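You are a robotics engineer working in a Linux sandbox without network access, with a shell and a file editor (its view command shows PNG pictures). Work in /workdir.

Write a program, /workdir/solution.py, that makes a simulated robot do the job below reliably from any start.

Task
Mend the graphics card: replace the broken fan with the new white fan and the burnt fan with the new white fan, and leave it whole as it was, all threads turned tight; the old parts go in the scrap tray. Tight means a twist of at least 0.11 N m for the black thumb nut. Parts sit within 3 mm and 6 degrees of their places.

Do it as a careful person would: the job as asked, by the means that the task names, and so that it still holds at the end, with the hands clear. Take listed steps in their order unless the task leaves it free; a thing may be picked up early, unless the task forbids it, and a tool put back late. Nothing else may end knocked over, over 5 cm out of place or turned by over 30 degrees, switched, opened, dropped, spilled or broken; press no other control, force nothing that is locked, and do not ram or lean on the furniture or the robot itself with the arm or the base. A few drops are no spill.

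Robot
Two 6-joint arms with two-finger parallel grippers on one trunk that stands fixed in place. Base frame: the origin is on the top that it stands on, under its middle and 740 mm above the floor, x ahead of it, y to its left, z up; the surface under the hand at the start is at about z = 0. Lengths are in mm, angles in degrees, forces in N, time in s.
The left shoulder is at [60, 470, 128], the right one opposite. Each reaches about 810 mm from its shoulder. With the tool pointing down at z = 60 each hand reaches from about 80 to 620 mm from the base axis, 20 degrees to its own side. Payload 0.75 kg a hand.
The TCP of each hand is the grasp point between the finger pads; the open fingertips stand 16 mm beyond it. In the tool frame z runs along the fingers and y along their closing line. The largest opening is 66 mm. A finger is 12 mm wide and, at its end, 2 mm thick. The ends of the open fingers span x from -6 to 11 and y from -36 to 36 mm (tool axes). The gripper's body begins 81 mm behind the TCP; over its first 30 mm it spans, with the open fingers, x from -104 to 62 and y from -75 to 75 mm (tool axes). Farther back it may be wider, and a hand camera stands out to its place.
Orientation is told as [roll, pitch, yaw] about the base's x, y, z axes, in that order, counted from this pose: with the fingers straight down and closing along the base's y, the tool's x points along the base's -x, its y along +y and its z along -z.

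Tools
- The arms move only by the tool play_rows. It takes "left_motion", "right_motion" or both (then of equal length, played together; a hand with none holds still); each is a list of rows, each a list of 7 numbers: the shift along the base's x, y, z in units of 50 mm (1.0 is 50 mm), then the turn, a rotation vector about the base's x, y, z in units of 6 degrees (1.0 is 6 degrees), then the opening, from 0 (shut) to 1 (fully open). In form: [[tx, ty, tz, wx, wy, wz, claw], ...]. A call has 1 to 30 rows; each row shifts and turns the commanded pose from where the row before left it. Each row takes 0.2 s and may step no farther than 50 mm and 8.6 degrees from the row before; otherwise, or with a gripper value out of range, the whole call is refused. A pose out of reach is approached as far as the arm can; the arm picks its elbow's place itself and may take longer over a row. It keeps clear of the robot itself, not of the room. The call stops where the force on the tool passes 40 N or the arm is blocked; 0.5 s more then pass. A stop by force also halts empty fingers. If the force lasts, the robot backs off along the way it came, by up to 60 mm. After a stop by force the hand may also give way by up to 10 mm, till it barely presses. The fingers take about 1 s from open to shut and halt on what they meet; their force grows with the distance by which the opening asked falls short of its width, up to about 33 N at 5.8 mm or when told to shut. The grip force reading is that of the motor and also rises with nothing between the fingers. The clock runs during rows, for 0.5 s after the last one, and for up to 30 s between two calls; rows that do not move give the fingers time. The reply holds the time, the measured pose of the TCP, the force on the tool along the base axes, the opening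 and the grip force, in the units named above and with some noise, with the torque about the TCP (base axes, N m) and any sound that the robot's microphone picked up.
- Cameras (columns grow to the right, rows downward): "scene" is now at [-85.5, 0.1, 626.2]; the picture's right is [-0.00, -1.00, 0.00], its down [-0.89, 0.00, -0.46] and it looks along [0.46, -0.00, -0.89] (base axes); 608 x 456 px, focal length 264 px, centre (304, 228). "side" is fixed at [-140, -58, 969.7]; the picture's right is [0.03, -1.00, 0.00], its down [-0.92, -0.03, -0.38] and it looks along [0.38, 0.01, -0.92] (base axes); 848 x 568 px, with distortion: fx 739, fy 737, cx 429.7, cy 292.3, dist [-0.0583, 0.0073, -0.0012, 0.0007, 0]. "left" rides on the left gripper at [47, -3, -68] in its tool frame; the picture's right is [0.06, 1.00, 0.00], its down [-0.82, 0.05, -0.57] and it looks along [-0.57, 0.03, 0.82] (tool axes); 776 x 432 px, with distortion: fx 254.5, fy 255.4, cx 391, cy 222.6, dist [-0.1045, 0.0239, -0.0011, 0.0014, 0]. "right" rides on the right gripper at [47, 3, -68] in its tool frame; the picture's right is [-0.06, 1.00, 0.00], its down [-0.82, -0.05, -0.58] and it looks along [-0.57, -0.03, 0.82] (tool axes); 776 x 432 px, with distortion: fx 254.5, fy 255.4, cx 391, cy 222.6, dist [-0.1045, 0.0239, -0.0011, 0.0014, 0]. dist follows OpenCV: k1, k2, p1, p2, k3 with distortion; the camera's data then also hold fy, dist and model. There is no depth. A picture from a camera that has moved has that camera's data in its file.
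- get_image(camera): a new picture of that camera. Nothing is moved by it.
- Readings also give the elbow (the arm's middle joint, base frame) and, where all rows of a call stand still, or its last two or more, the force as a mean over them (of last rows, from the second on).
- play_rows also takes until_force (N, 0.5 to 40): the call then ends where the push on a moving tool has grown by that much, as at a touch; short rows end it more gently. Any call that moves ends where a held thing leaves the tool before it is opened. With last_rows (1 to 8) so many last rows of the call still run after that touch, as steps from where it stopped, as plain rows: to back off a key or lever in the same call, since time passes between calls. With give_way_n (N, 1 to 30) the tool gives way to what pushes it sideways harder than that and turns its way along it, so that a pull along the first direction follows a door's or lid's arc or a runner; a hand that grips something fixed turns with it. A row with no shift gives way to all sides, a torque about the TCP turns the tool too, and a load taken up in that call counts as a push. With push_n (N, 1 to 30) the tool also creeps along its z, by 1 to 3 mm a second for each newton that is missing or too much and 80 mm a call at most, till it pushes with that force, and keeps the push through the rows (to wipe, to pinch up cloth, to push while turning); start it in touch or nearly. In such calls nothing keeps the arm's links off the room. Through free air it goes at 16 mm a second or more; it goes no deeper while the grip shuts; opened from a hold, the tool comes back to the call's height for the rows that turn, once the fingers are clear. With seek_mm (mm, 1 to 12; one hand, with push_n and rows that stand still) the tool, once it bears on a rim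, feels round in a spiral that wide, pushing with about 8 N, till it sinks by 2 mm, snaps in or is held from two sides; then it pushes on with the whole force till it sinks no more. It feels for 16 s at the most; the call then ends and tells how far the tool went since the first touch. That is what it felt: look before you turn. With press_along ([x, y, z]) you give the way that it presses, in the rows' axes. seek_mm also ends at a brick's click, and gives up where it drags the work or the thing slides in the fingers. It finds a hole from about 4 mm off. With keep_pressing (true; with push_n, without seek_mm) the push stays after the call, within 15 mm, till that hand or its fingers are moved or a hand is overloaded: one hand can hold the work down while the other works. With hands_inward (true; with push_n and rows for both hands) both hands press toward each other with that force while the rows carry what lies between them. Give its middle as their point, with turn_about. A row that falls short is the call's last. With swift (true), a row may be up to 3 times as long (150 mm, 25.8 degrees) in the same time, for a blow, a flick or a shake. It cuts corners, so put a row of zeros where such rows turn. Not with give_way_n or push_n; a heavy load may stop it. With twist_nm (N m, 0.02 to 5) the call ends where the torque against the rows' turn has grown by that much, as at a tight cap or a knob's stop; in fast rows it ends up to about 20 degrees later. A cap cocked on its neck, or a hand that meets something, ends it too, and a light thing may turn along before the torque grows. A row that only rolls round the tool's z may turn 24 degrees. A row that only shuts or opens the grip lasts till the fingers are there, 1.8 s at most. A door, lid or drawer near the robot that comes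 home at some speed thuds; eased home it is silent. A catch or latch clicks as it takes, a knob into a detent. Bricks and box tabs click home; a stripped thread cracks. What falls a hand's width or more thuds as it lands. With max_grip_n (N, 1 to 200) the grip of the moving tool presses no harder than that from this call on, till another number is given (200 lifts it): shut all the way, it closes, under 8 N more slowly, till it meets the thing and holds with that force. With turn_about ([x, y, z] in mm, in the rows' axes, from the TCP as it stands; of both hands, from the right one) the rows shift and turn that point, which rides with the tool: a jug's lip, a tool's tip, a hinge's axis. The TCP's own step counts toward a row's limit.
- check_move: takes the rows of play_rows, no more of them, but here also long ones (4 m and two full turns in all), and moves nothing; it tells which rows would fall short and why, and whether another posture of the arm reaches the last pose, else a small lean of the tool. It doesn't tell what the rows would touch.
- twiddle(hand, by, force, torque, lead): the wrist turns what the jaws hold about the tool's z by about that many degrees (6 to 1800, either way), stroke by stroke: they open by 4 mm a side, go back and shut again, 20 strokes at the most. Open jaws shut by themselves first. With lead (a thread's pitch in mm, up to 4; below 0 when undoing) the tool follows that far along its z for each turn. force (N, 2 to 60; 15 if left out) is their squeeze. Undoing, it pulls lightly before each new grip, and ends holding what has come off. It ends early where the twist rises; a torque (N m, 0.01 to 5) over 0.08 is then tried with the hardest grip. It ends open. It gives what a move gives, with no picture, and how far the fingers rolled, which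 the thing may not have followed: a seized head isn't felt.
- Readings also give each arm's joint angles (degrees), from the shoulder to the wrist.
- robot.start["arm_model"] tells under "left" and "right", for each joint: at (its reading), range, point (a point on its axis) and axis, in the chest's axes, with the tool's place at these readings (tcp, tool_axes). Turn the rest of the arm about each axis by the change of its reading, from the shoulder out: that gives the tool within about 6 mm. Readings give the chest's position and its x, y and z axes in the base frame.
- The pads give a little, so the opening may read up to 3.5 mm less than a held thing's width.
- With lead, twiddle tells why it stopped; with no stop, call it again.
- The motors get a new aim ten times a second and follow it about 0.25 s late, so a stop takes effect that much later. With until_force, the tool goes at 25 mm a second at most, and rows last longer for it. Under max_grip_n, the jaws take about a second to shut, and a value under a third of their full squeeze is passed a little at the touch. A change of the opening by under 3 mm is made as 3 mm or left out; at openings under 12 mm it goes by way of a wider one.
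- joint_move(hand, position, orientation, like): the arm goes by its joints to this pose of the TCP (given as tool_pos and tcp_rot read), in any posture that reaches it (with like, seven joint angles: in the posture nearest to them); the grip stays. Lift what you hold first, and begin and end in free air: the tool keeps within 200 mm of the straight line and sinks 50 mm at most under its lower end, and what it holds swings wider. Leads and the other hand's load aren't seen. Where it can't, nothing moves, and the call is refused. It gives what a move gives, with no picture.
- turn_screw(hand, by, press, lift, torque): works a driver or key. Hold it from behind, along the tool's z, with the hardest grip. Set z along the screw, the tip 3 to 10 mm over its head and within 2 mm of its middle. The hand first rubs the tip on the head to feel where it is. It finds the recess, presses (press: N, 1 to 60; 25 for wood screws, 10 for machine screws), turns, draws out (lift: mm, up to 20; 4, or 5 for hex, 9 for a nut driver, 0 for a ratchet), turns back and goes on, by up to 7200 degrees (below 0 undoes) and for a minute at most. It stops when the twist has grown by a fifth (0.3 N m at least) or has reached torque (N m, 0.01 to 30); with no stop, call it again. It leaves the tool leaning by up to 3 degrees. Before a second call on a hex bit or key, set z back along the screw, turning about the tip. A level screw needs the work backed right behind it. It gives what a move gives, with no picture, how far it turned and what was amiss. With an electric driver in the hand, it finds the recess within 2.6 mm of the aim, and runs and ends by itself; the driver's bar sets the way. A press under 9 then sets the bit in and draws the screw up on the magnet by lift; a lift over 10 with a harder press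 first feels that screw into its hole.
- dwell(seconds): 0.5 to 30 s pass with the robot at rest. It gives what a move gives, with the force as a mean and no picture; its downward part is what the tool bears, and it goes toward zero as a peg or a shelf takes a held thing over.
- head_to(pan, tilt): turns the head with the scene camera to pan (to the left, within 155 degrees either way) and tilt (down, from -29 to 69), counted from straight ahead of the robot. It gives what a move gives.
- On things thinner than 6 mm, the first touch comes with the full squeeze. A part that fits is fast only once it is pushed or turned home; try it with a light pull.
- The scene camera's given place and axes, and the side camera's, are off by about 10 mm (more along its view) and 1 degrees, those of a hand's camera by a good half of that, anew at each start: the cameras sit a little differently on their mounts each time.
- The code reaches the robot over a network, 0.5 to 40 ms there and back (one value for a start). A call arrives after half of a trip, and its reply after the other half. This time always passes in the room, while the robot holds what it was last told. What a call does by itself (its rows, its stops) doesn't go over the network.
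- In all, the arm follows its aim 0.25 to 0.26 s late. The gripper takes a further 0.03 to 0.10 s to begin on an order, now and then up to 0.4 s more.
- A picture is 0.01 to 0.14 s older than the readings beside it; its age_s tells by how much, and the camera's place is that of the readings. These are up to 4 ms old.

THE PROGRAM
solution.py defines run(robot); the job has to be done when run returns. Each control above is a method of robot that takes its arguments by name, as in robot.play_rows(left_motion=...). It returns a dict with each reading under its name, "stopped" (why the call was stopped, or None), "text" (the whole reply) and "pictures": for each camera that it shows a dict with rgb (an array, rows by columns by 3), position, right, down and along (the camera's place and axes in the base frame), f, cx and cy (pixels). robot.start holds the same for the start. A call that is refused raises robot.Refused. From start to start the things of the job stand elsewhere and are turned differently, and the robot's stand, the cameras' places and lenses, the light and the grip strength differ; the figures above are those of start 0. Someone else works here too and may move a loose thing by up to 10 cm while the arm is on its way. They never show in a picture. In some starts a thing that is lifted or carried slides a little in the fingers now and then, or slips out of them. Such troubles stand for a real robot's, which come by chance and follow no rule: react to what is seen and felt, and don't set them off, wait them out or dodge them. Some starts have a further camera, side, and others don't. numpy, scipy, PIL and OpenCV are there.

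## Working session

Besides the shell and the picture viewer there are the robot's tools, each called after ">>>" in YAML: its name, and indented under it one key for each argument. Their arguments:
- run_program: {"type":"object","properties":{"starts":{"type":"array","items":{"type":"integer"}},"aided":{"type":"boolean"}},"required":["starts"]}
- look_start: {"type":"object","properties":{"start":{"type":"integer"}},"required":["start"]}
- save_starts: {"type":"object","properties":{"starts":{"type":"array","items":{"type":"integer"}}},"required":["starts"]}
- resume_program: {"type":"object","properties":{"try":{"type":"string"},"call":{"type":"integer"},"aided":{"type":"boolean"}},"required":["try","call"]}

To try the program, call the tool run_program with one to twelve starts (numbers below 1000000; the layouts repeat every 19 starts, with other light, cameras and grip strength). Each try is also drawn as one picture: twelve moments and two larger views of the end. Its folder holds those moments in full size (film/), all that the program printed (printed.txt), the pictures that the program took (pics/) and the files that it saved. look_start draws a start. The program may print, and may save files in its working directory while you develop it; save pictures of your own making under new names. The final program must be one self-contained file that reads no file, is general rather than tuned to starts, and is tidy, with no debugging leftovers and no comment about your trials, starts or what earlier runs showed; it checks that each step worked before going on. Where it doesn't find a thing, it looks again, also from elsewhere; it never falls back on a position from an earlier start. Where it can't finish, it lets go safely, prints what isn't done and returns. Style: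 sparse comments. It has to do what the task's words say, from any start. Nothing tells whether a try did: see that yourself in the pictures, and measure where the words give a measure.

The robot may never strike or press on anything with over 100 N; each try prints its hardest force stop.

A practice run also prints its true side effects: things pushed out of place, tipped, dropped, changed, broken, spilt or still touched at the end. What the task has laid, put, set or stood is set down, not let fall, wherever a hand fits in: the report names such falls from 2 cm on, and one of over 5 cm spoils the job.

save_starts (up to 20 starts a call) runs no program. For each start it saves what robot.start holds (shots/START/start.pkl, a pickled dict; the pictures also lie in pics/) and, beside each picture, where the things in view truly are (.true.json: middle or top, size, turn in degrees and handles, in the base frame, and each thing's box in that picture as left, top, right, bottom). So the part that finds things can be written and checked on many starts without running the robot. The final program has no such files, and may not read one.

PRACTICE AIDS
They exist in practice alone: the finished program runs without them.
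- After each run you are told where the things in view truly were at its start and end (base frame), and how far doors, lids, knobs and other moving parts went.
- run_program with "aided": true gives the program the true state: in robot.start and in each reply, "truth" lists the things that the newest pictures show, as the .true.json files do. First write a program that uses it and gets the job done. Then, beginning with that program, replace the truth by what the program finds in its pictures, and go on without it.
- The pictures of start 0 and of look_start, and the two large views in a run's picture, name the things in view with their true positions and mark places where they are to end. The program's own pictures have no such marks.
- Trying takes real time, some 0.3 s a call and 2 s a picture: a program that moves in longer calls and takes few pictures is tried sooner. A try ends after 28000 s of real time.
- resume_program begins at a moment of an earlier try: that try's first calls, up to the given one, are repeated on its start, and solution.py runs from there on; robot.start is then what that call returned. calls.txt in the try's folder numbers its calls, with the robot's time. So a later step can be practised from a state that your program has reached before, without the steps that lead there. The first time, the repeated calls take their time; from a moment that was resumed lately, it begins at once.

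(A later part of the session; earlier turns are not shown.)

View /workdir/runs/076_start206/film.png

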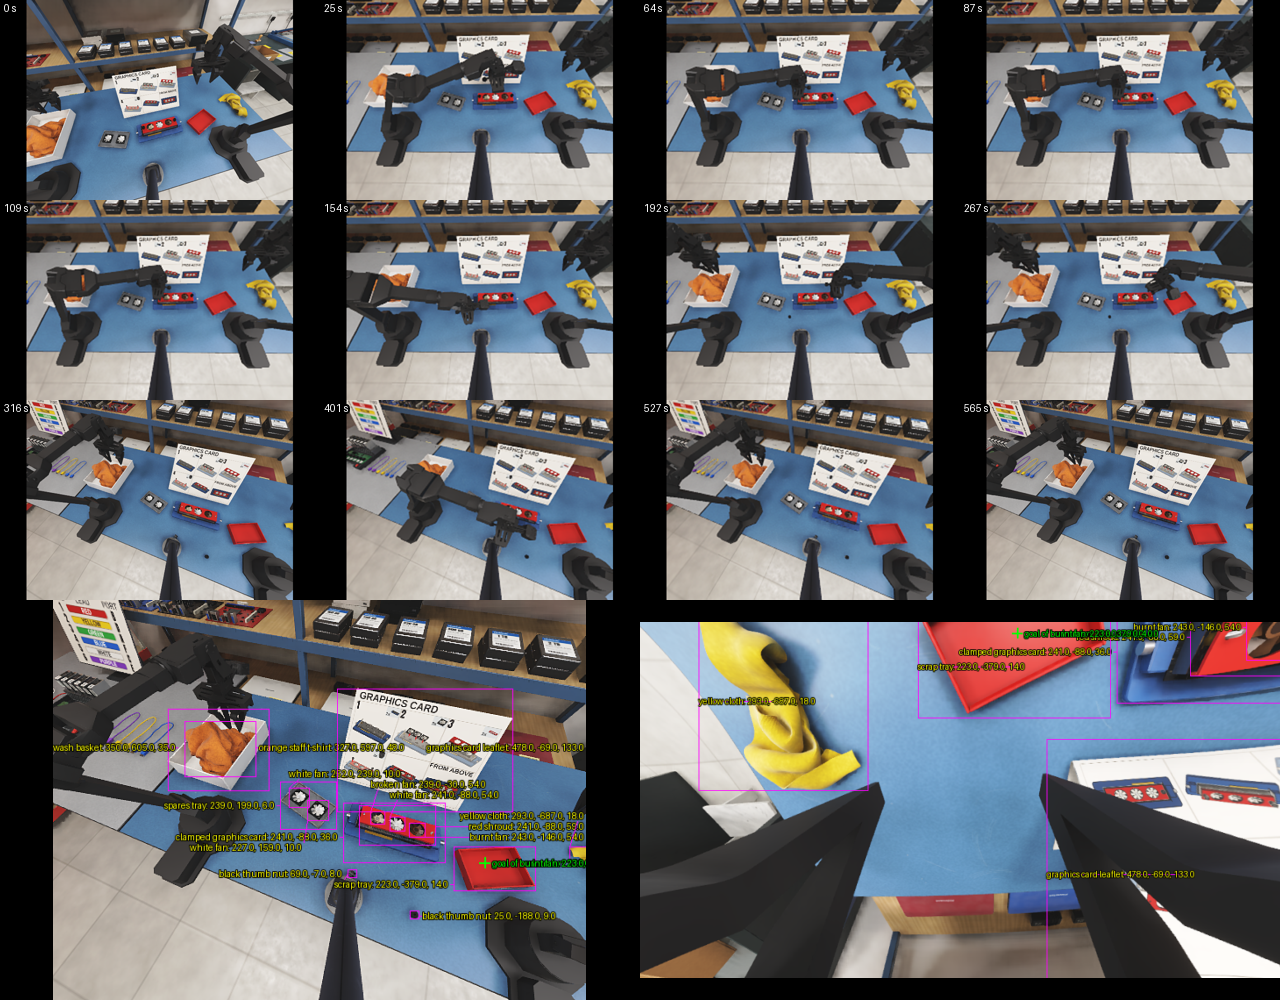

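```bash
cd /workdir && ls && wc -l src/* && cat build.py
```

```text
base.py
build.py
cams10.pkl
core.py
dev.py
dev2.py
dr.py
e1.py
ed.py
exp.py
exp_drop.py
exp_n.py
exp_p.py
exp_q.py
exp_r.py
exp_s.py
exp_t.py
final_a.py
fing.pkl
fing1.py
fing2.py
fing3.pkl
fing3.py
kin.py
lg.py
nuts.pkl
o1.txt
o2.txt
ortho.py
pics
pics.py
runs
sheet.py
shots
show.py
slides.py
solution.py
src
src_030
src_037
src_054
src_062
start0
t1.py
t10.py
t11.py
t12.py
t13.py
t14.py
t15.py
t16.py
t17.py
t2.py
t3.py
t4.py
t5.py
t6.py
t7.py
t8.py
t9.py
tw.py
v
vis.py
  102 src/a_geom.py
  181 src/b_vision.py
  239 src/c_things.py
  485 src/d_arm.py
  773 src/e_job.py
  122 src/y_dev.py
 1902 total
import sys, glob
mode = sys.argv[1] if len(sys.argv) > 1 else 'dev'
s = ''.join(open(f).read() for f in sorted(glob.glob('/workdir/src/[a-x]_*.py')))
if mode == 'final': s = ''.join(l for l in s.splitlines(True) if not l.rstrip().endswith('#dev'))
else:
    s += open('/workdir/src/y_dev.py').read()
    if mode != 'dev': s += open(mode).read()
open('/workdir/solution.py', 'w').write(s); compile(s, 's', 'exec')
```

```bash
cd /workdir && cat src/e_job.py
```

```text
# ---------------------------------------------------------------- the job

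class Job:
    def __init__(self, robot):
        self.robot = robot
        self.arms = [Arm(robot, 'left'), Arm(robot, 'right')]
        self.card, self.tray = Card(), Tray('scrap tray')
        self.old, self.new, self.spots, self.taken = {}, {}, {}, []
        self.card_from_head, self.clear, self.free_end, self.failures = None, None, 1, 0

    # Moving about

    def park(self, arm):
        arm.travel(arm.rest)
        arm.busy = False

    def use(self, arm):
        for other in self.arms:
            if other.busy and other is not arm:
                self.park(other)
            other.busy = other is arm
        return arm

    def other(self, arm):
        return self.arms[arm is self.arms[0]]

    def nearest(self, T):
        return min(self.arms, key=lambda arm: np.linalg.norm(T[:3, 3] - arm.shoulder))

    def home_of(self, part):
        return level(self.card.T) @ part.home

    def place_of(self, thing):
        return self.home_of(thing) if thing.seated else thing.T if slant(thing.T) > 5 else level(thing.T)

    def near_end(self, arm):
        return -np.sign(arm.outward(self.card.T) @ self.card.T[:3, 0])

    # Finding things

    def overview(self, turn=0):
        """A picture of the bench from the head, which looks from elsewhere at each turn."""
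        self.use(None)
        if turn % 4 == 3 and 'side' in self.robot.start['pictures']:
            return View(self.robot.get_image(camera='side')['pictures']['side'])
        self.robot.head_to(pan=(0, 20, -20, 0)[turn % 4], tilt=(63, 60, 60, 68)[turn % 4])
        picture = self.robot.get_image(camera='scene')['pictures']['scene']
        dev_picture(None, picture)  #dev
        return View(picture)

    def others(self, thing):
        return [other for other in (self.tray, *self.card.parts) if other is not thing and (other.seated or other.T is not None)]

    def lookalikes(self, thing):
        """Where things are known to be that could be taken for this one."""
        if thing is self.card:
            return []
        kinds = (Tray, Shroud) if isinstance(thing, (Tray, Shroud)) else type(thing)
        return [self.place_of(other) for other in self.others(thing) if isinstance(other, kinds)]

    def candidates(self, thing, view, camera, centre, span):
        """Places that look like the thing from afar, the likeliest first."""
        step = max(1.5, min(4, thing.size[1] / 10))
        found = match(view, inv(camera) @ centre, thing.far, span, thing.turns(50), step)
        dev('   candidates', thing.name, [(round(float(s), 2), (centre @ D)[:2, 3].round().tolist()) for s, D in found[:5]])  #dev
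        found = [(score - apart(D, np.eye(4)) / 1500, centre @ D) for score, D in found if score > thing.likeness]
        return [T for _, T in sorted(found, key=lambda item: -item[0])
                if -120 < T[0, 3] < 420 and not printed(view, inv(camera) @ T)
                and all(apart(T, other) > 1.6 * thing.size[1] for other in self.lookalikes(thing))]

    def guesses(self, arm, thing, known):
        """Places to try for a thing: where it was, what the raised hand and the head make out, then all round."""
        yield known
        centre, turn = level(known), self.failures
        self.use(arm).travel(down([*centre[:2, 3], 250], arm.bearing(centre) + 15 * turn * arm.clockwise))
        yield from self.candidates(thing, arm.picture(), arm.at() @ arm.mount, centre, 130)[:1]
        view = self.overview(turn)
        yield from self.candidates(thing, view, view.T, centre, 130 + 70 * (turn + 1) * thing.fallen)[:2 + turn // 2]
        for k in range(1, 10 if thing.fallen else 3):
            T = spiral(k + turn / 8, 55 if thing.fallen else 12) @ centre
            if np.hypot(*T[:2, 3]) > 130 and T[0, 3] < max(centre[0, 3], self.card.T[0, 3]) + 50:
                yield T

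    def sight(self, arm, thing, stand, opening=None, close=False):
        """Takes the hand to a stand, given in the thing's frame, till it sees the thing from there."""
        def unclaimed(T):
            if isinstance(thing, Nut):
                within_card = T[2, 3] < 35 and box(*apply(inv(self.card.T), T[:3, 3])[:2], 110, 30) < 0
                return not within_card and all(apart(T, other) > 16 for other in self.lookalikes(thing))
            return all(apart(T, other) > 25 or T[2, 3] > other[2, 3] + 9 for other in self.lookalikes(thing))

        known = thing.T
        try:
            for thing.T in [known] if close else self.guesses(arm, thing, known):
                for _ in range(3):
                    self.use(arm).travel(level(thing.T) @ stand, opening)
                    if not arm.look(thing, 12 if close else 40, unclaimed):
                        break
                    if apart(arm.at(), level(thing.T) @ stand) < 15:
                        known = thing.T
                        return
                arm.subject = None
            raise Trouble(f'the {thing.name} is not to be seen')
        finally:
            thing.T = known

    def sight_card(self, arm, x, z=135.):
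        """Looks at the card along its length, with the place x in the clear part of the picture."""
        yaw, arm.offsets = arm.handy_yaw(self.card.T, 180), arm.card_offsets
        self.sight(arm, self.card, flat(x, 0, 0, yaw) @ down([12, 0, z]), None if arm.held else 1)
        arm.card_offsets = arm.offsets

    def sight_home(self, arm, part):
        for share, z in ((.2, 150), (.72, 115)):
            self.sight_card(arm, share * part.home[0, 3], z)

    def sight_tray(self, arm):
        over = level(self.tray.T) @ flat(0, 0, 0, arm.handy_yaw(self.tray.T, 180))
        back = .5 * max(0, arm.stretch(over @ down([0, 0, 150])) - REACH)
        self.sight(arm, self.tray, inv(level(self.tray.T)) @ over @ down([-back, 0, 150]), 1)

    # Getting ready

    def wake(self, arm):
        arm.sync()
        arm.move(arm.within_reach(up(arm.at(), 20)), opening=1)
        self.park(arm)
        for yaw in (30, -30, 60):
            if arm.calibrate():
                return
            arm.roll(yaw)
        raise Trouble('the fingers are not to be seen')

    def survey(self):
        for turn in range(4):
            view = self.overview(turn)
            for thing in (self.card, self.tray):
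                thing.T = next(iter(self.candidates(thing, view, view.T, flat(200, 0, 0, -90), 560)), None)
                if thing.T is None:
                    break
            else:
                self.card_from_head = self.card.T
                return
        raise Trouble('the card and the scrap tray are not to be seen')

    def study_card(self):
        """Views from several places tell each arm's joint offsets; the hubs' colours tell the bad fans."""
        hubs = dict.fromkeys(self.card.fans, 0)
        for arm in sorted(self.arms, key=lambda arm: arm is self.nearest(self.home_of(self.card.nuts[0]))):
            for x, z in ((20, 200), (-30, 135), (90, 135), (50, 130)):
                self.sight_card(arm, x * self.near_end(arm), z)
            for fan in hubs:
                hubs[fan] += hub_colour(arm.view, arm.seen(self.home_of(fan)))
        burnt = min(hubs, key=lambda fan: hubs[fan].sum())
        broken = min(set(hubs) - {burnt}, key=lambda fan: blueness(hubs[fan]))
        dev('   hubs', list(hubs.values()), broken.home[0, 3], burnt.home[0, 3])  #dev
        self.old, self.free_end = {'broken': broken, 'burnt': burnt}, np.sign((broken.home - burnt.home)[0, 3])
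        for kind, fan in self.old.items():
            fan.name, fan.scrap = f'{kind} fan', True
            self.new[kind] = Fan('new fan', fan.home, seated=False)
        self.card.fans += self.new.values()

    def room_for(self, part):
        """How far each point of the bench is from other things and from the places kept for them."""
        points, clear = np.stack([*BENCH, 0 * BENCH[0]], -1), self.clear.copy()
        for thing, T in self.taken + [(other, self.place_of(other)) for other in self.others(part)]:
            clear &= box(*np.moveaxis(apply(inv(level(T)), points)[..., :2], -1, 0), *thing.size[:2]) > 0
        return 4 * ndimage.distance_transform_edt(np.pad(clear, 1))[1:-1, 1:-1]

    def spot_for(self, part, arm):
        """A clear place on the bench within the arm's easy reach, kept for the part."""
        if (part, arm) in self.spots:
            return self.spots[part, arm]
        (x, y), source, room = BENCH, self.place_of(part), self.room_for(part)
        reach = x - arm.shoulder[0] + 1j * (y - arm.shoulder[1])
        awkward = np.max([0 * x, 220 - abs(reach), abs(reach) - 470, 150 - np.hypot(x, y), x - self.card.T[0, 3]], 0)
        cost = awkward + np.hypot(x - source[0, 3], y - source[1, 3]) / 25
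        options = []
        for yaw in range(-90, 90, 10):
            along = rot([0, 0, yaw])[:2, 0] * (part.size[0] - part.size[1]) / 4
            margin = np.min([ndimage.shift(room, s * along, order=1) for s in np.linspace(-1, 1, 7)], 0) - part.size[1]
            merit = np.minimum(margin, 45) - 200 * (margin < 14) - cost - abs(wrap(yaw - np.angle(reach, True), 180)) / 30
            i = np.unravel_index(merit.argmax(), merit.shape)
            options.append((merit[i], margin[i], flat(x[i], y[i], 0, yaw)))
        _, margin, spot = max(options, key=lambda option: option[0])
        dev('   spot', part.name, arm.hand, round(margin), spot[:2, 3], round(heading(spot)))  #dev
        if margin < 14:
            raise Trouble(f'there is no room for the {part.name}')
        self.taken.append((part, spot))
        return self.spots.setdefault((part, arm), spot)

    def arm_for(self, part):
        return self.nearest(self.home_of(part))

    def make_room(self):
        view = self.overview(self.failures)
        rgb, seen = view.read(inv(view.T) @ flat(*(self.card_from_head - self.card.T)[:2, 3]), *BENCH, 0)
        blue = blueness(cv2.GaussianBlur(rgb, (0, 0), .7))
        self.clear, self.spots, self.taken = seen & (blue > .4 * np.percentile(blue, 70)), {}, [(self.card, self.card.T)]
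        for part in (self.card.shroud, *self.card.nuts):
            self.spot_for(part, self.arm_for(part))

    # Picking up and setting down

    def turned_for(self, arm, part, grip, target):
        """The like turn of the target at which the fingers close across it, with the wrist least twisted."""
        yaw = round(heading(grip) / part.like_turn) * part.like_turn
        return target @ flat(0, 0, 0, arm.handy_yaw(target, 180 if part.period else 1) - yaw)

    def blocked(self, part, tool):
        """How many points of the open hand would run into something else."""
        half = min(33, (part.width + part.room) / 2)
        points = apply(tool, [[x, side * y, z] for side in (-1, 1) for xs, y, z in (
            ((-5, 3, 11), half + 3, TIP), ((-5, 11), half - 4, TIP), ((-12, 15), half + 14, -15), ((-20, 18), half + 24, -36),
            ((-104, -20, 62), 75, -81), ((-104, 62), 25, -81)) for x in xs])

        def inside(T, half_x, half_y, top):
            x, y, z = apply(inv(T), points).T
            return (box(x, y, half_x, half_y) < 0) & (z < top)

        hit = points[:, 2] < -1
        for size in ((145, 60, 10), (135, 27, 26), (110, 32, SEAT_Z)):
            hit |= inside(self.card.T, *size)
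        for other in self.others(part):
            hollow = inside(self.tray.T, 76, 46, 28) & (other is self.tray)
            hit |= inside(self.place_of(other), *other.size) & ~hollow
        return hit.sum()

    def hindrance(self, part, tool):
        failed = sum(apart(tool, T) < 10 and abs(wrap(heading(tool) - heading(T), 180)) < 20 for T in part.failed_grips)
        return 100 * self.blocked(part, tool) + 120 * failed

    def plan(self, part, source, target, arms, same_way=False):
        """The cost, the arm and the grip that best suit both the part's place and its target."""
        options = []
        places = itertools.product(part.shifts, (0, 3)) if part.fallen else [(0, 0)]
        for arm, yaw, (shift, rise) in itertools.product(arms, range(0, 360, part.like_turn), places):
            goal = self.turned_for(arm, part, part.grip(yaw), target)
            for pitch in range(-39, 40, 3):
                grip = part.grip(yaw, pitch, shift, rise)
                twisted = abs(wrap(heading(source @ grip) - arm.bearing(source)))
                cost = (abs(pitch) + slant(source @ grip)) / 2 + twisted / 10 + 5 * max(0, twisted - 150)
                cost += 5 * sum(max(0, arm.stretch(up(T @ grip, 12)) - REACH) for T in (source, goal))
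                cost += abs(shift) / 3 + 5 * rise + 50 * (same_way and not np.allclose(goal, target))
                options.append((cost, arm, grip, goal))
        best = np.inf, None, None
        for cost, arm, grip, goal in sorted(options, key=lambda option: option[0]):
            if cost < best[0] and (cost := cost + self.hindrance(part, source @ grip)) < best[0]:
                cost += arm.strain(source @ grip) + arm.strain(goal @ grip)
                best = min(best, (cost, arm, grip), key=lambda option: option[0])
        dev('   plan', round(best[0]), best[1].hand, 'yaw', round(heading(best[2])), 'pitch', round(slant(best[2])), best[2][:2, 3].round())  #dev
        return best

    def come_over(self, arm, part):
        if part.seated:
            return self.sight_card(arm, np.clip(part.home[0, 3], -72, 72) if self.card.covered else 0)
        yaw = arm.handy_yaw(part.T, part.period or 1)
        self.sight(arm, part, flat(0, 0, 0, yaw) @ down([10, 0, 115 + 20 * part.fallen]), 1)
        if part in self.card.nuts and apart(part.T, self.home_of(part)) < 5:
            part.seated, part.fallen = True, False
            raise Trouble('the thumb nut is on its stud')
        if part in self.new.values() and not part.fallen:
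            turns = [part.T @ flat(0, 0, 0, angle) for angle in (0, 90, 180, -90)]
            part.T, arm.subject = min(turns, key=lambda T: abs(blade_phase(arm.view, arm.seen(T)))), None

    def enclose(self, arm, part, place, grip):
        """Brings the open fingers round a part, along its own vertical."""
        hover, goal = part.size[2] - part.grip_z + 6, place @ grip
        if slant(place):
            arm.settle(place @ up(grip, hover), side=1, height=2)
            arm.move(goal, step=4)
        else:
            arm.settle(arm.above(goal, hover), side=1, height=2)
            if arm.sink(hover) < .6:
                raise Trouble(f'the fingers meet something beside the {part.name}')
        arm.settle(goal)

    def take(self, arm, part, grip):
        stand, opening = up(grip, part.size[2] - part.grip_z + 18), min(1, (part.width + part.room) / 66)
        if part.seated:
            self.sight(arm, self.card, part.home @ stand, opening, close=True)
            part.T = self.home_of(part)
        else:
            part.failed_grips.append(self.place_of(part) @ grip)
            self.sight(arm, part, inv(level(part.T)) @ self.place_of(part) @ stand, opening, close=True)
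< truncated lines 286-426 >
...art):
            return self.holder(part)
        _, arm, _ = self.plan(part, self.place_of(part), target, arms)
        if sight_target:
            sight_target(arm)
        offsets = arm.offsets
        self.come_over(arm, part)
        self.take(arm, part, self.plan(part, self.place_of(part), target, [arm], same_way)[2])
        if sight_target:
            arm.offsets = offsets
        return arm

    def fetch_home(self, part, arms):
        """Returns the arm that holds the part, and the pose to which it has to bring it."""
        arm = self.fetch(part, self.home_of(part), arms, True, lambda arm: self.sight_home(arm, part))
        return arm, self.turned_for(arm, part, inv(arm.hold), self.home_of(part))

    def put(self, arm, target):
        T = self.turned_for(arm, arm.held, inv(arm.hold), target)
        self.use(arm).travel(up(T @ inv(arm.hold), 40))
        arm.inspect()
        self.lower(arm, T)

    def lower(self, arm, T):
        part = arm.held
        arm.move(arm.above(arm.within_reach(T @ inv(arm.hold)), 10), step=12)
        arm.touch_down(25)
        dev('   put', part.name, diff(arm.carried(), T))  #dev
        if arm.carried()[2, 3] > T[2, 3] + 7 + 9 * part.scrap:
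            self.spots.pop((part, arm), None)
            raise Trouble(f'something lies under the {part.name}')
        arm.release(part.room - 4)
        part.T = flat(*part.T[:2, 3], T[2, 3], heading(part.T))
        part.fallen = part.overturned and not part.scrap
        arm.lift(20)

    def set_aside(self, arm):
        self.put(arm, self.spot_for(arm.held, arm))

    def height_over(self, arm, T):
        miss = diff(inv(T) @ arm.carried())
        dev('   over', miss)  #dev
        return miss[2]

    def wiggle_home(self, arm, seat, rim, corner):
        """Lowers a part; where it rests on the rim of its seat it is wiggled, in a widening spiral."""
        k, borne, height = 0, False, rim + 5
        for _ in range(30):
            k += borne
            aside = flat(*corner * (.8 if height < rim + .7 else -1))
            borne = arm.steer(spiral(k, .5) @ seat @ aside @ inv(arm.hold), 2. * borne)
            height = self.height_over(arm, seat)
            if borne and height < 2.2 or height < -3.5 or k > 9:
                break
        arm.inspect()
        return borne and abs(self.height_over(arm, seat)) < min(3.5, .7 * rim)

    def ease_in(self, arm, seat, rim, tilt=0):
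        """With a tilt, one corner goes in first and guides the rest."""
        corner = np.sign(arm.outward(seat) @ seat[:3, :2]) * bool(tilt)
        entry = seat @ twist([*-corner, rim - 1, -tilt * corner[1], tilt * corner[0], 0])
        arm.travel(up(entry @ inv(arm.hold), 17))
        arm.inspect()
        arm.settle(arm.above(entry @ inv(arm.hold), 5.5), tilt=.6, yaw=.25)
        self.height_over(arm, seat)  #dev
        if not self.wiggle_home(arm, seat, rim, corner):
            arm.relax()
            arm.lift(rim + 10)
            raise Trouble(f'the {arm.held.name} does not go into its place')

    # The nuts

    def on_nut(self, arm, nut):
        return down(apply(self.home_of(nut), [0, 0, 12.5 + TIP]), heading(arm.at()))

    def reach_nut(self, arm, nut, angle):
        self.sight_home(arm, nut)
        arm.move(up(self.on_nut(arm, nut), 20), opening=.45)
        arm.roll_to(angle)
        arm.settle(arm.above(self.on_nut(arm, nut), 12), side=1, height=2)
        arm.sink(12)

    def follow_nut(self, arm, nut):
        """The shut fingers are centred on the nut, which tells where its stud is."""
        across = level(arm.at())[:3, 1]
        miss = (apply(arm.at(), [0, 0, TIP - 3]) - self.home_of(nut)[:3, 3]) @ across
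        dev('   follow', round(miss, 2))  #dev
        self.card.T, arm.subject = flat(*.7 * miss * across) @ self.card.T, None

    def pinch_nut(self, arm, nut, angle):
        if not arm.opening:
            self.follow_nut(arm, nut)
            arm.relax()
            arm.grip(.45)
        arm.roll_to(angle)
        arm.settle(self.on_nut(arm, nut))
        arm.grip(0)
        if arm.width < 10:
            nut.lose(self.home_of(nut))
        if abs(arm.width + 1.5 - nut.width) > 2.5:
            raise Trouble('the fingers did not close on the thumb nut')
        self.follow_nut(arm, nut)

    def comes_off(self, arm):
        """Light pulls, for as long as the nut gives; the camera tells that the card stays behind."""
        low, gap = arm.at()[2, 3], arm.height_above(self.card)
        for _ in range(8):
            share = arm.sink(-min(5.5, .8 * arm.give()))
            dev('   pull', round(share, 2), round(arm.give(), 1), round(arm.borne))  #dev
            if share < .12 or arm.at()[2, 3] > low + 4.5:
                break
        dev('   pulled', round(arm.at()[2, 3] - low, 2), round(arm.height_above(self.card) - gap, 2))  #dev
        if arm.at()[2, 3] > low + 4.5 and arm.height_above(self.card) > gap + 2.2:
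            return True
        if arm.at()[2, 3] > low + 1:
            arm.touch_down(12)
        arm.relax()
        return False

    def unscrew(self, arm, nut):
        self.reach_nut(arm, nut, 150)
        for _ in range(14):
            self.pinch_nut(arm, nut, 150)
            hold = inv(arm.at()) @ up(self.home_of(nut), THREAD_Z - NUT_Z - .4)
            if nut.turned > 1200:
                arm.sink(-1)
            arm.roll(-300)
            nut.turned += 300
            if nut.turned > 1900 and self.comes_off(arm):
                arm.held, arm.hold, nut.seated = nut, pose(DOWN, hold[:3, 3] * [1, 0, 1]), False
                nut.T = arm.carried()
                dev('   off after', nut.turned)  #dev
                return arm.lift(15)
        raise Trouble('the thumb nut does not come off')

    def take_off_nut(self, nut):
        arm = self.arm_for(nut)
        if nut.seated:
            self.unscrew(arm, nut)
        if arm.held or nut.fallen:
            self.recover(nut)

    def start_nut(self, arm, nut):
        """Sets the nut on its stud, feeling for it in a spiral, and gives it its first turn."""
        nut.turned = 0
        self.sight_home(arm, nut)
        start = flat(*apply(self.home_of(nut), [0, 0, THREAD_Z - NUT_Z]), heading(arm.carried()))
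        arm.move(up(start @ inv(arm.hold), 14))
        arm.inspect()
        if slant(arm.hold) > 4:
            self.set_aside(arm)
            raise Trouble('the thumb nut sat askew in the fingers')
        for k in range(14):
            arm.settle(arm.above(spiral(k, .7 + .1 * (self.failures % 3)) @ start @ inv(arm.hold), 6.5), side=.5, yaw=2)
            self.height_over(arm, start)  #dev
            arm.touch_down(14)
            if self.height_over(arm, start) < 2.8:
                miss = (arm.carried() - start)[:2, 3]
                arm.roll_to(160)
                if not self.comes_off(arm):
                    self.card.T = flat(*.6 * miss) @ self.card.T
                    arm.held, nut.seated, nut.turned = None, True, 150
                    return
            arm.lift(8)
        raise Trouble('the thumb nut does not take the thread')

    def tighten(self, arm, nut):
        """Whole strokes at first, then short steps with the twist read after each; the wrist's friction is taken off."""
        twists, firm = [], 0
        for _ in range(12):
            self.pinch_nut(arm, nut, -150)
            stroke, extra = 0, .1 * firm
            while stroke < 285:
                by = 300 if nut.turned < 1400 else 4 if extra > .08 else 10 if nut.turned > 2000 else 20
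                arm.roll(by)
                stroke, nut.turned = stroke + by, nut.turned + by
                twists.append(arm.torque)
                extra = arm.torque - min(np.median(twists), .14)
                firm = firm + 1 if extra > .12 else 0
                if extra > .07: dev('   twist', nut.turned, round(extra, 2), round(np.median(twists), 2))  #dev
                if firm > 4 or firm > 1 and extra > .2:
                    return
        raise Trouble('the thumb nut does not get tight')

    def put_on_nut(self, nut):
        arm = self.arm_for(nut)
        if nut.seated:
            self.reach_nut(arm, nut, -150)
        else:
            nut.fallen |= self.failures == 4
            self.start_nut(self.fetch(nut, self.home_of(nut), [arm]), nut)
        self.tighten(arm, nut)
        arm.relax()
        arm.grip(.45)
        arm.lift(20)

    # The shroud

    def take_off_shroud(self):
        shroud = self.card.shroud
        arm = self.arm_for(shroud)
        if shroud.seated:
            self.fetch(shroud, self.spot_for(shroud, arm), [arm])
        if arm.held or shroud.fallen:
            self.recover(shroud)

    def put_on_shroud(self):
        shroud = self.card.shroud
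        arm, seat = self.fetch_home(shroud, self.arms)
        self.ease_in(arm, seat, rim=13)
        arm.release(8)
        shroud.seated = True
        arm.lift(20)

    # The fans

    def in_tray(self, fan):
        x, y, z = apply(inv(self.tray.T), fan.T[:3, 3])
        dev('   in tray', round(x, 1), round(y, 1))  #dev
        return box(x, y, 60, 30) < 0 and z < 20

    def wedged(self, fan):
        """Whether a fallen fan lies in the tray with no room for the fingers."""
        arm = self.nearest(fan.T)
        self.come_over(arm, fan)
        cost = self.plan(fan, self.place_of(fan), self.place_of(fan), [arm])[0]
        return self.in_tray(fan) and (cost > (15 if fan.fell_from < 50 else 100) or self.failures > 4)

    def bring_low(self, arm, target):
        """As soon as it is clear of the card, the held fan goes on just above the tray's rim."""
        goal = up(self.turned_for(arm, arm.held, inv(arm.hold), target), 40)
        back, entry = (arm.carried() - goal)[:2, 3], goal
        for T in (flat(*s * back) @ goal for s in np.linspace(0, 1, 40)):
            if box(*apply(inv(self.card.T), T[:3, 3])[:2], 110, 32) < 55 or apart(T, goal) > 160:
                break
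            entry = T
        arm.travel(entry @ inv(arm.hold))
        arm.inspect()
        arm.move(arm.within_reach(goal @ inv(arm.hold)))

    def scrap_fan(self, kind):
        fan, slot = self.old[kind], flat(38 * self.free_end, 0, 4)
        if self.holder(fan) or not fan.fallen or not self.wedged(fan):
            arm = self.fetch(fan, level(self.tray.T) @ slot, self.arms, sight_target=self.sight_tray)
            self.bring_low(arm, level(self.tray.T) @ slot)
            self.put(arm, level(self.tray.T) @ slot)
        self.sight_tray(next(arm for arm in self.arms if arm.busy))
        if not self.in_tray(fan):
            fan.lose(fan.T)
            raise Trouble(f'the {fan.name} is not in the scrap tray')
        self.free_end = -np.sign(apply(inv(self.tray.T), fan.T[:3, 3])[0])

    def find_spare(self, fan):
        """Of the spares, the one that lies farthest from the card."""
        left = sum(not spare.handled for spare in self.new.values())
        for turn in range(4):
            view = self.overview(self.failures + turn)
            found = self.candidates(fan, view, view.T, flat(220, 0, 4, -90), 600)
            found = [T for T in found if box(*apply(inv(self.card.T), T[:3, 3])[:2], *self.card.size[:2]) > 15]
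            if found:
                return max(found[:left], key=lambda T: apart(T, self.card.T))
        raise Trouble('no new fan is to be seen')

    def check_fan(self, arm, fan):
        x = fan.home[0, 3]
        self.sight_card(arm, x if x * self.near_end(arm) > 0 else x / 3, 125)
        fan.T = seat = self.home_of(fan)
        seen = arm.look(fan, 12)
        miss = diff(inv(seat) @ fan.T)
        dev('   fan miss', seen, miss)  #dev
        if not seen or np.hypot(*miss[:2]) > 2 or miss[2] > 2.5 or np.linalg.norm(miss[3:]) > 3:
            raise Trouble('the new fan does not lie in its seat')
        fan.home = fan.home @ twist(np.clip(miss, -.5, .5) * [1, 1, 0, 0, 0, 1])

    def fit_fan(self, kind):
        fan = self.new[kind]
        if not fan.handled:
            fan.T = self.find_spare(fan)
        arm, seat = self.fetch_home(fan, self.arms)
        self.ease_in(arm, seat, rim=4, tilt=2)
        arm.release(12)
        fan.fallen = True
        arm.lift(20)
        self.check_fan(arm, fan)
        fan.seated, fan.fallen = True, False

    # The whole job

    def back_off(self, arm, regrip):
        if not arm.held and arm.opening < .1:
            arm.grip(min(1, (arm.width + 14) / 66))
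        rise = max(TRAVEL_Z - arm.at()[2, 3], 5)
        arm.move(arm.within_reach(flat(20 * (arm.cramp(arm.at()) > 0), 0, rise) @ arm.at()), step=10)
        if arm.q[4] < 0 and slant(arm.at()) < 55:
            arm.unwind()
        if not arm.in_step:
            arm.sync()
        if arm.held and regrip:
            self.set_aside(arm)

    def attempt(self, step, *args):
        """Tries a step till it works; after every other failure a held part is set down for a new grip."""
        troubles = Trouble, self.robot.Refused, np.linalg.LinAlgError
        for self.failures in range(8):
            try:
                dev('STEP', step.__name__, *[getattr(a, 'name', a) for a in args if not isinstance(a, Arm)], 't', max(a.r['time_s'] for a in self.arms))  #dev
                dev_state(self, step.__name__, args)  #dev
                step(*args)
                return True
            except troubles as trouble:
                print(f'{step.__name__}: {trouble}')
            for arm in self.arms:
                with contextlib.suppress(*troubles):
                    if arm.busy:
                        self.back_off(arm, regrip=self.failures % 2 == 1)
        return False

    def leave(self):
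        for arm in self.arms:
            if arm.held:
                self.set_aside(arm)
        self.use(None)

    def steps(self):
        nuts = list(zip(('first', 'second'), self.card.nuts))
        yield from ((f'get the {arm.hand} arm ready', self.wake, arm) for arm in self.arms)
        yield 'find the card and the scrap tray', self.survey
        yield 'find the bad fans', self.study_card
        yield 'find room for the parts', self.make_room
        yield from ((f'take off the {which} thumb nut', self.take_off_nut, nut) for which, nut in nuts)
        yield 'take off the shroud', self.take_off_shroud
        for kind in ('broken', 'burnt'):
            yield f'put the {kind} fan in the scrap tray', self.scrap_fan, kind
            yield f'fit a new fan for the {kind} one', self.fit_fan, kind
        yield 'put the shroud back', self.put_on_shroud
        yield from ((f'screw the {which} thumb nut tight', self.put_on_nut, nut) for which, nut in nuts)

    def mend(self):
        steps = list(self.steps())
        steps = dev_skip(self, steps)  #dev
        while steps and self.attempt(*steps[0][1:]):
            steps.pop(0)
        self.attempt(self.leave)
        print('Not done: ' + '; '.join(step[0] for step in steps) if steps else 'The graphics card is mended.')


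def run(robot):
    Job(robot).mend()
```

```bash
cd /workdir && sed -n 283,430p src/e_job.py
```

```text
        else:
            part.failed_grips.append(self.place_of(part) @ grip)
            self.sight(arm, part, inv(level(part.T)) @ self.place_of(part) @ stand, opening, close=True)
        self.enclose(arm, part, self.place_of(part), grip)
        arm.grasp(part, grip)
        if not arm.lift(20):
            arm.release(part.room)
            part.lose(part.T)
            raise Trouble(f'the {part.name} is stuck')

    def holder(self, part):
        return next((self.use(arm) for arm in self.arms if arm.held is part), None)

    def draw_clear(self, arm, shroud):
        """Shut fingers in one of its holes draw the shroud to where it can be gripped."""
        place, options = self.place_of(shroud), []
        for x, y in ((0, 30), (0, -30), (60, 0), (-60, 0), (50, 25), (50, -25), (-50, 25), (-50, -25)):
            goal = level(shroud.T) @ flat(x, y, -shroud.T[2, 3])
            outline = apply(inv(self.card.T) @ goal, [[x, y, 0] for x in range(-108, 109, 27) for y in (-27, 27)])
            overlap = np.maximum(0, -box(*outline.T[:2], *self.card.size[:2])).sum()
            options.append((self.plan(shroud, goal, goal, [arm])[0] + 3 * overlap + np.hypot(x, y) / 10, goal))
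        goal = min(options, key=lambda option: option[0])[1]
        way = (goal - place)[:3, 3] * [1, 1, 0]
        pull = flat(*way * (1 + 17 / np.linalg.norm(way)))
        hooks = [flat(*apply(place, [x, 0, 2]), heading(place) + yaw) @ shroud.grip(0) for x in SEATS for yaw in (0, 180)]
        hook = min(hooks, key=lambda T: 3 * (arm.cramp(T) + arm.cramp(pull @ T)) + max(0, arm.stretch(T) - REACH)
                   + apart(T, place) / 4 + abs(wrap(heading(T) - arm.bearing(T))) / 10)
        dev('   draw', way, diff(inv(place) @ hook))  #dev
        arm.travel(up(hook, 25), opening=0)
        arm.settle(hook, side=3, height=1.5, tilt=3, yaw=5)
        arm.move(up(pull @ hook, -hook[2, 3] + TIP + 4), step=8)
        shroud.lose(goal)
        arm.subject = None
        arm.lift(30)

    def turn_over(self, giver):
        """The hands meet level above the bench, where the other one takes the part by its top."""
        part, taker = giver.held, self.other(giver)
        side, had = np.sign(giver.shoulder[1]), inv(giver.hold)
        yaw = round(heading(had) / part.like_turn) * part.like_turn
        giver.travel(giver.beside_middle())
        giver.inspect()
        giver.swing(down(MEETING, -90 * side, -90) @ inv(part.grip(yaw)) @ inv(giver.hold))
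        part.T, part.overturned = giver.carried() @ twist([0, 0, part.size[2], 180, 0, 0]), False
        crossed = part is not self.card.shroud
        facing_it = down(MEETING, 90 * side, -90) @ flat(0, 0, 0, 90 * side * crossed)
        along = had[0, 3] - np.copysign(35, had[0, 3])
        grip = min((flat(along * (not crossed), 0) @ part.grip(yaw) for yaw in range(0, 360, part.like_turn)),
                   key=lambda grip: np.linalg.norm(diff(part.T @ grip, facing_it)[3:]))
        taker.busy, taker.subject = True, None
        try:
            taker.travel(taker.beside_middle(), opening=min(1, (part.width + part.room) / 66))
            for back in (60, 30):
                taker.swing(part.T @ up(grip, back))
                if not taker.look(part, 0 if back > 30 else 12):
                    raise Trouble(f'the other hand does not see the {part.name}')
                if part.overturned:
                    return giver
            self.enclose(taker, part, part.T, grip)
            taker.grasp(part, grip)
        finally:
            if not taker.held:
                part.overturned = not part.overturned
                self.use(giver)
        giver.held = None
        giver.grip(1)
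        return self.use(taker)

    def tipping_place(self, arm, nut):
        """A clear place over which the hand can lean both ways."""
        def tools(T):
            return [T @ nut.grip(0, pitch) @ flat(0, 0, -back) for pitch in nut.leans for back in (0, 45)]

        (x, y), room, options = BENCH[:, ::6, ::6], self.room_for(nut)[::6, ::6], []
        usable = (room > 20) & (np.hypot(x, y) > 155) & (abs(np.hypot(x - arm.shoulder[0], y - arm.shoulder[1]) - 380) < 180)
        for (x, y, room), yaw in itertools.product(np.c_[x[usable], y[usable], room[usable]], (-115, -90, -65, 65, 90, 115)):
            T = flat(x, y, 0, arm.bearing(flat(x, y)) + yaw)
            beyond = [max(arm.stretch(tool) - REACH, apply(tool, [0, 0, -HAND])[0] - self.card.T[0, 3]) for tool in tools(T)]
            cost = apart(T, nut.T) / 10 - min(room, 60) + 5 * max(0, *beyond, self.arm_for(nut).stretch(T @ nut.grip(0)) - REACH)
            options.append((cost + sum(100 * self.blocked(nut, tool) + 3 * arm.cramp(tool) for tool in tools(T)), T))
        if not options:
            raise Trouble('there is no room for the thumb nut')
        options = sorted(options, key=lambda option: option[0])[:60]
        dev('   tipping', len(options), [(round(c), round(sum(map(arm.strain, tools(T)[::2]))), T[:2, 3].tolist(), round(heading(T))) for c, T in options[:3]])  #dev
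        return min(options, key=lambda option: option[0] + sum(map(arm.strain, tools(option[1])[::2])))[1]

    def examine(self, arm, nut, place):
        """From above it shows whether the nut lies or stands, and from the side on which end."""
        for pitch, faces in ((20, nut.faces), (-30, (0, 1))):
            nut.lose(nut.T)
            arm.travel(up(place @ nut.grip(0, pitch) @ flat(0, 0, -55), 10), opening=1)
            arm.subject = None
            if not arm.look(nut, 0, may_lie=faces):
                raise Trouble('the thumb nut is not to be seen')
            if nut.lying:
                break

    def stand_up(self, arm, nut):
        """Tips a fallen nut onto its neck, a quarter turn at a time."""
        place = self.tipping_place(arm, nut)
        T = place @ flat(0, 0, 0, arm.handy_yaw(place @ inv(arm.hold), 180 if nut.lying else 1))
        arm.travel(up(T @ inv(arm.hold), 40))
        for _ in range(5):
            self.lower(arm, T)
            self.examine(arm, nut, place)
            nut.fallen, turn = bool(nut.overturned), wrap(heading(nut.T) - heading(place)) * nut.lying
            if not nut.fallen:
                return
            if abs(wrap(turn, 180)) > 25:
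                break
            nut.T, back = flat(*nut.T[:3, 3], heading(place) + turn), int(abs(turn) > 90)
            self.take(arm, nut, nut.grip(180 * back, nut.leans[back]))
            T = level(nut.T) @ twist([0, 0, 10.5, 0, nut.leans[1] - nut.leans[0], 0]) @ flat(0, 0, -9)
            arm.swing(up(T @ inv(arm.hold), 20))
        raise Trouble('the thumb nut does not stand up')

    def recover(self, part):
        """Lays a fallen part on a clear place, the right way up."""
        arm, nut = self.holder(part), isinstance(part, Nut)
        if not arm:
            def best_of(arms):
                return self.plan(part, self.place_of(part), self.home_of(part) if nut else self.place_of(part), arms)

            arm = self.nearest(part.T)
            self.come_over(arm, part)
            if best_of([arm])[0] > best_of(self.arms)[0] + 15:
                arm = self.other(arm)
                self.come_over(arm, part)
            if best_of([arm])[0] > 100 and part is self.card.shroud:
                self.draw_clear(arm, part)
                self.come_over(arm, part)
            self.take(arm, part, self.plan(part, self.place_of(part), self.spot_for(part, arm), [arm])[2])
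        if nut and part.fallen:
            return self.stand_up(arm, part)
        self.set_aside(self.turn_over(arm) if part.overturned else arm)

    def fetch(self, part, target, arms, same_way=False, sight_target=None):
        """Picks a part up unless it is held already; returns the arm that holds it.

        A load blocks the hand's camera, so the target is sighted first and the offsets found there are kept.
        """
        if part.fallen and not part.scrap:
            self.recover(part)
        if self.holder(part):
            return self.holder(part)
        _, arm, _ = self.plan(part, self.place_of(part), target, arms)
        if sight_target:
            sight_target(arm)
```

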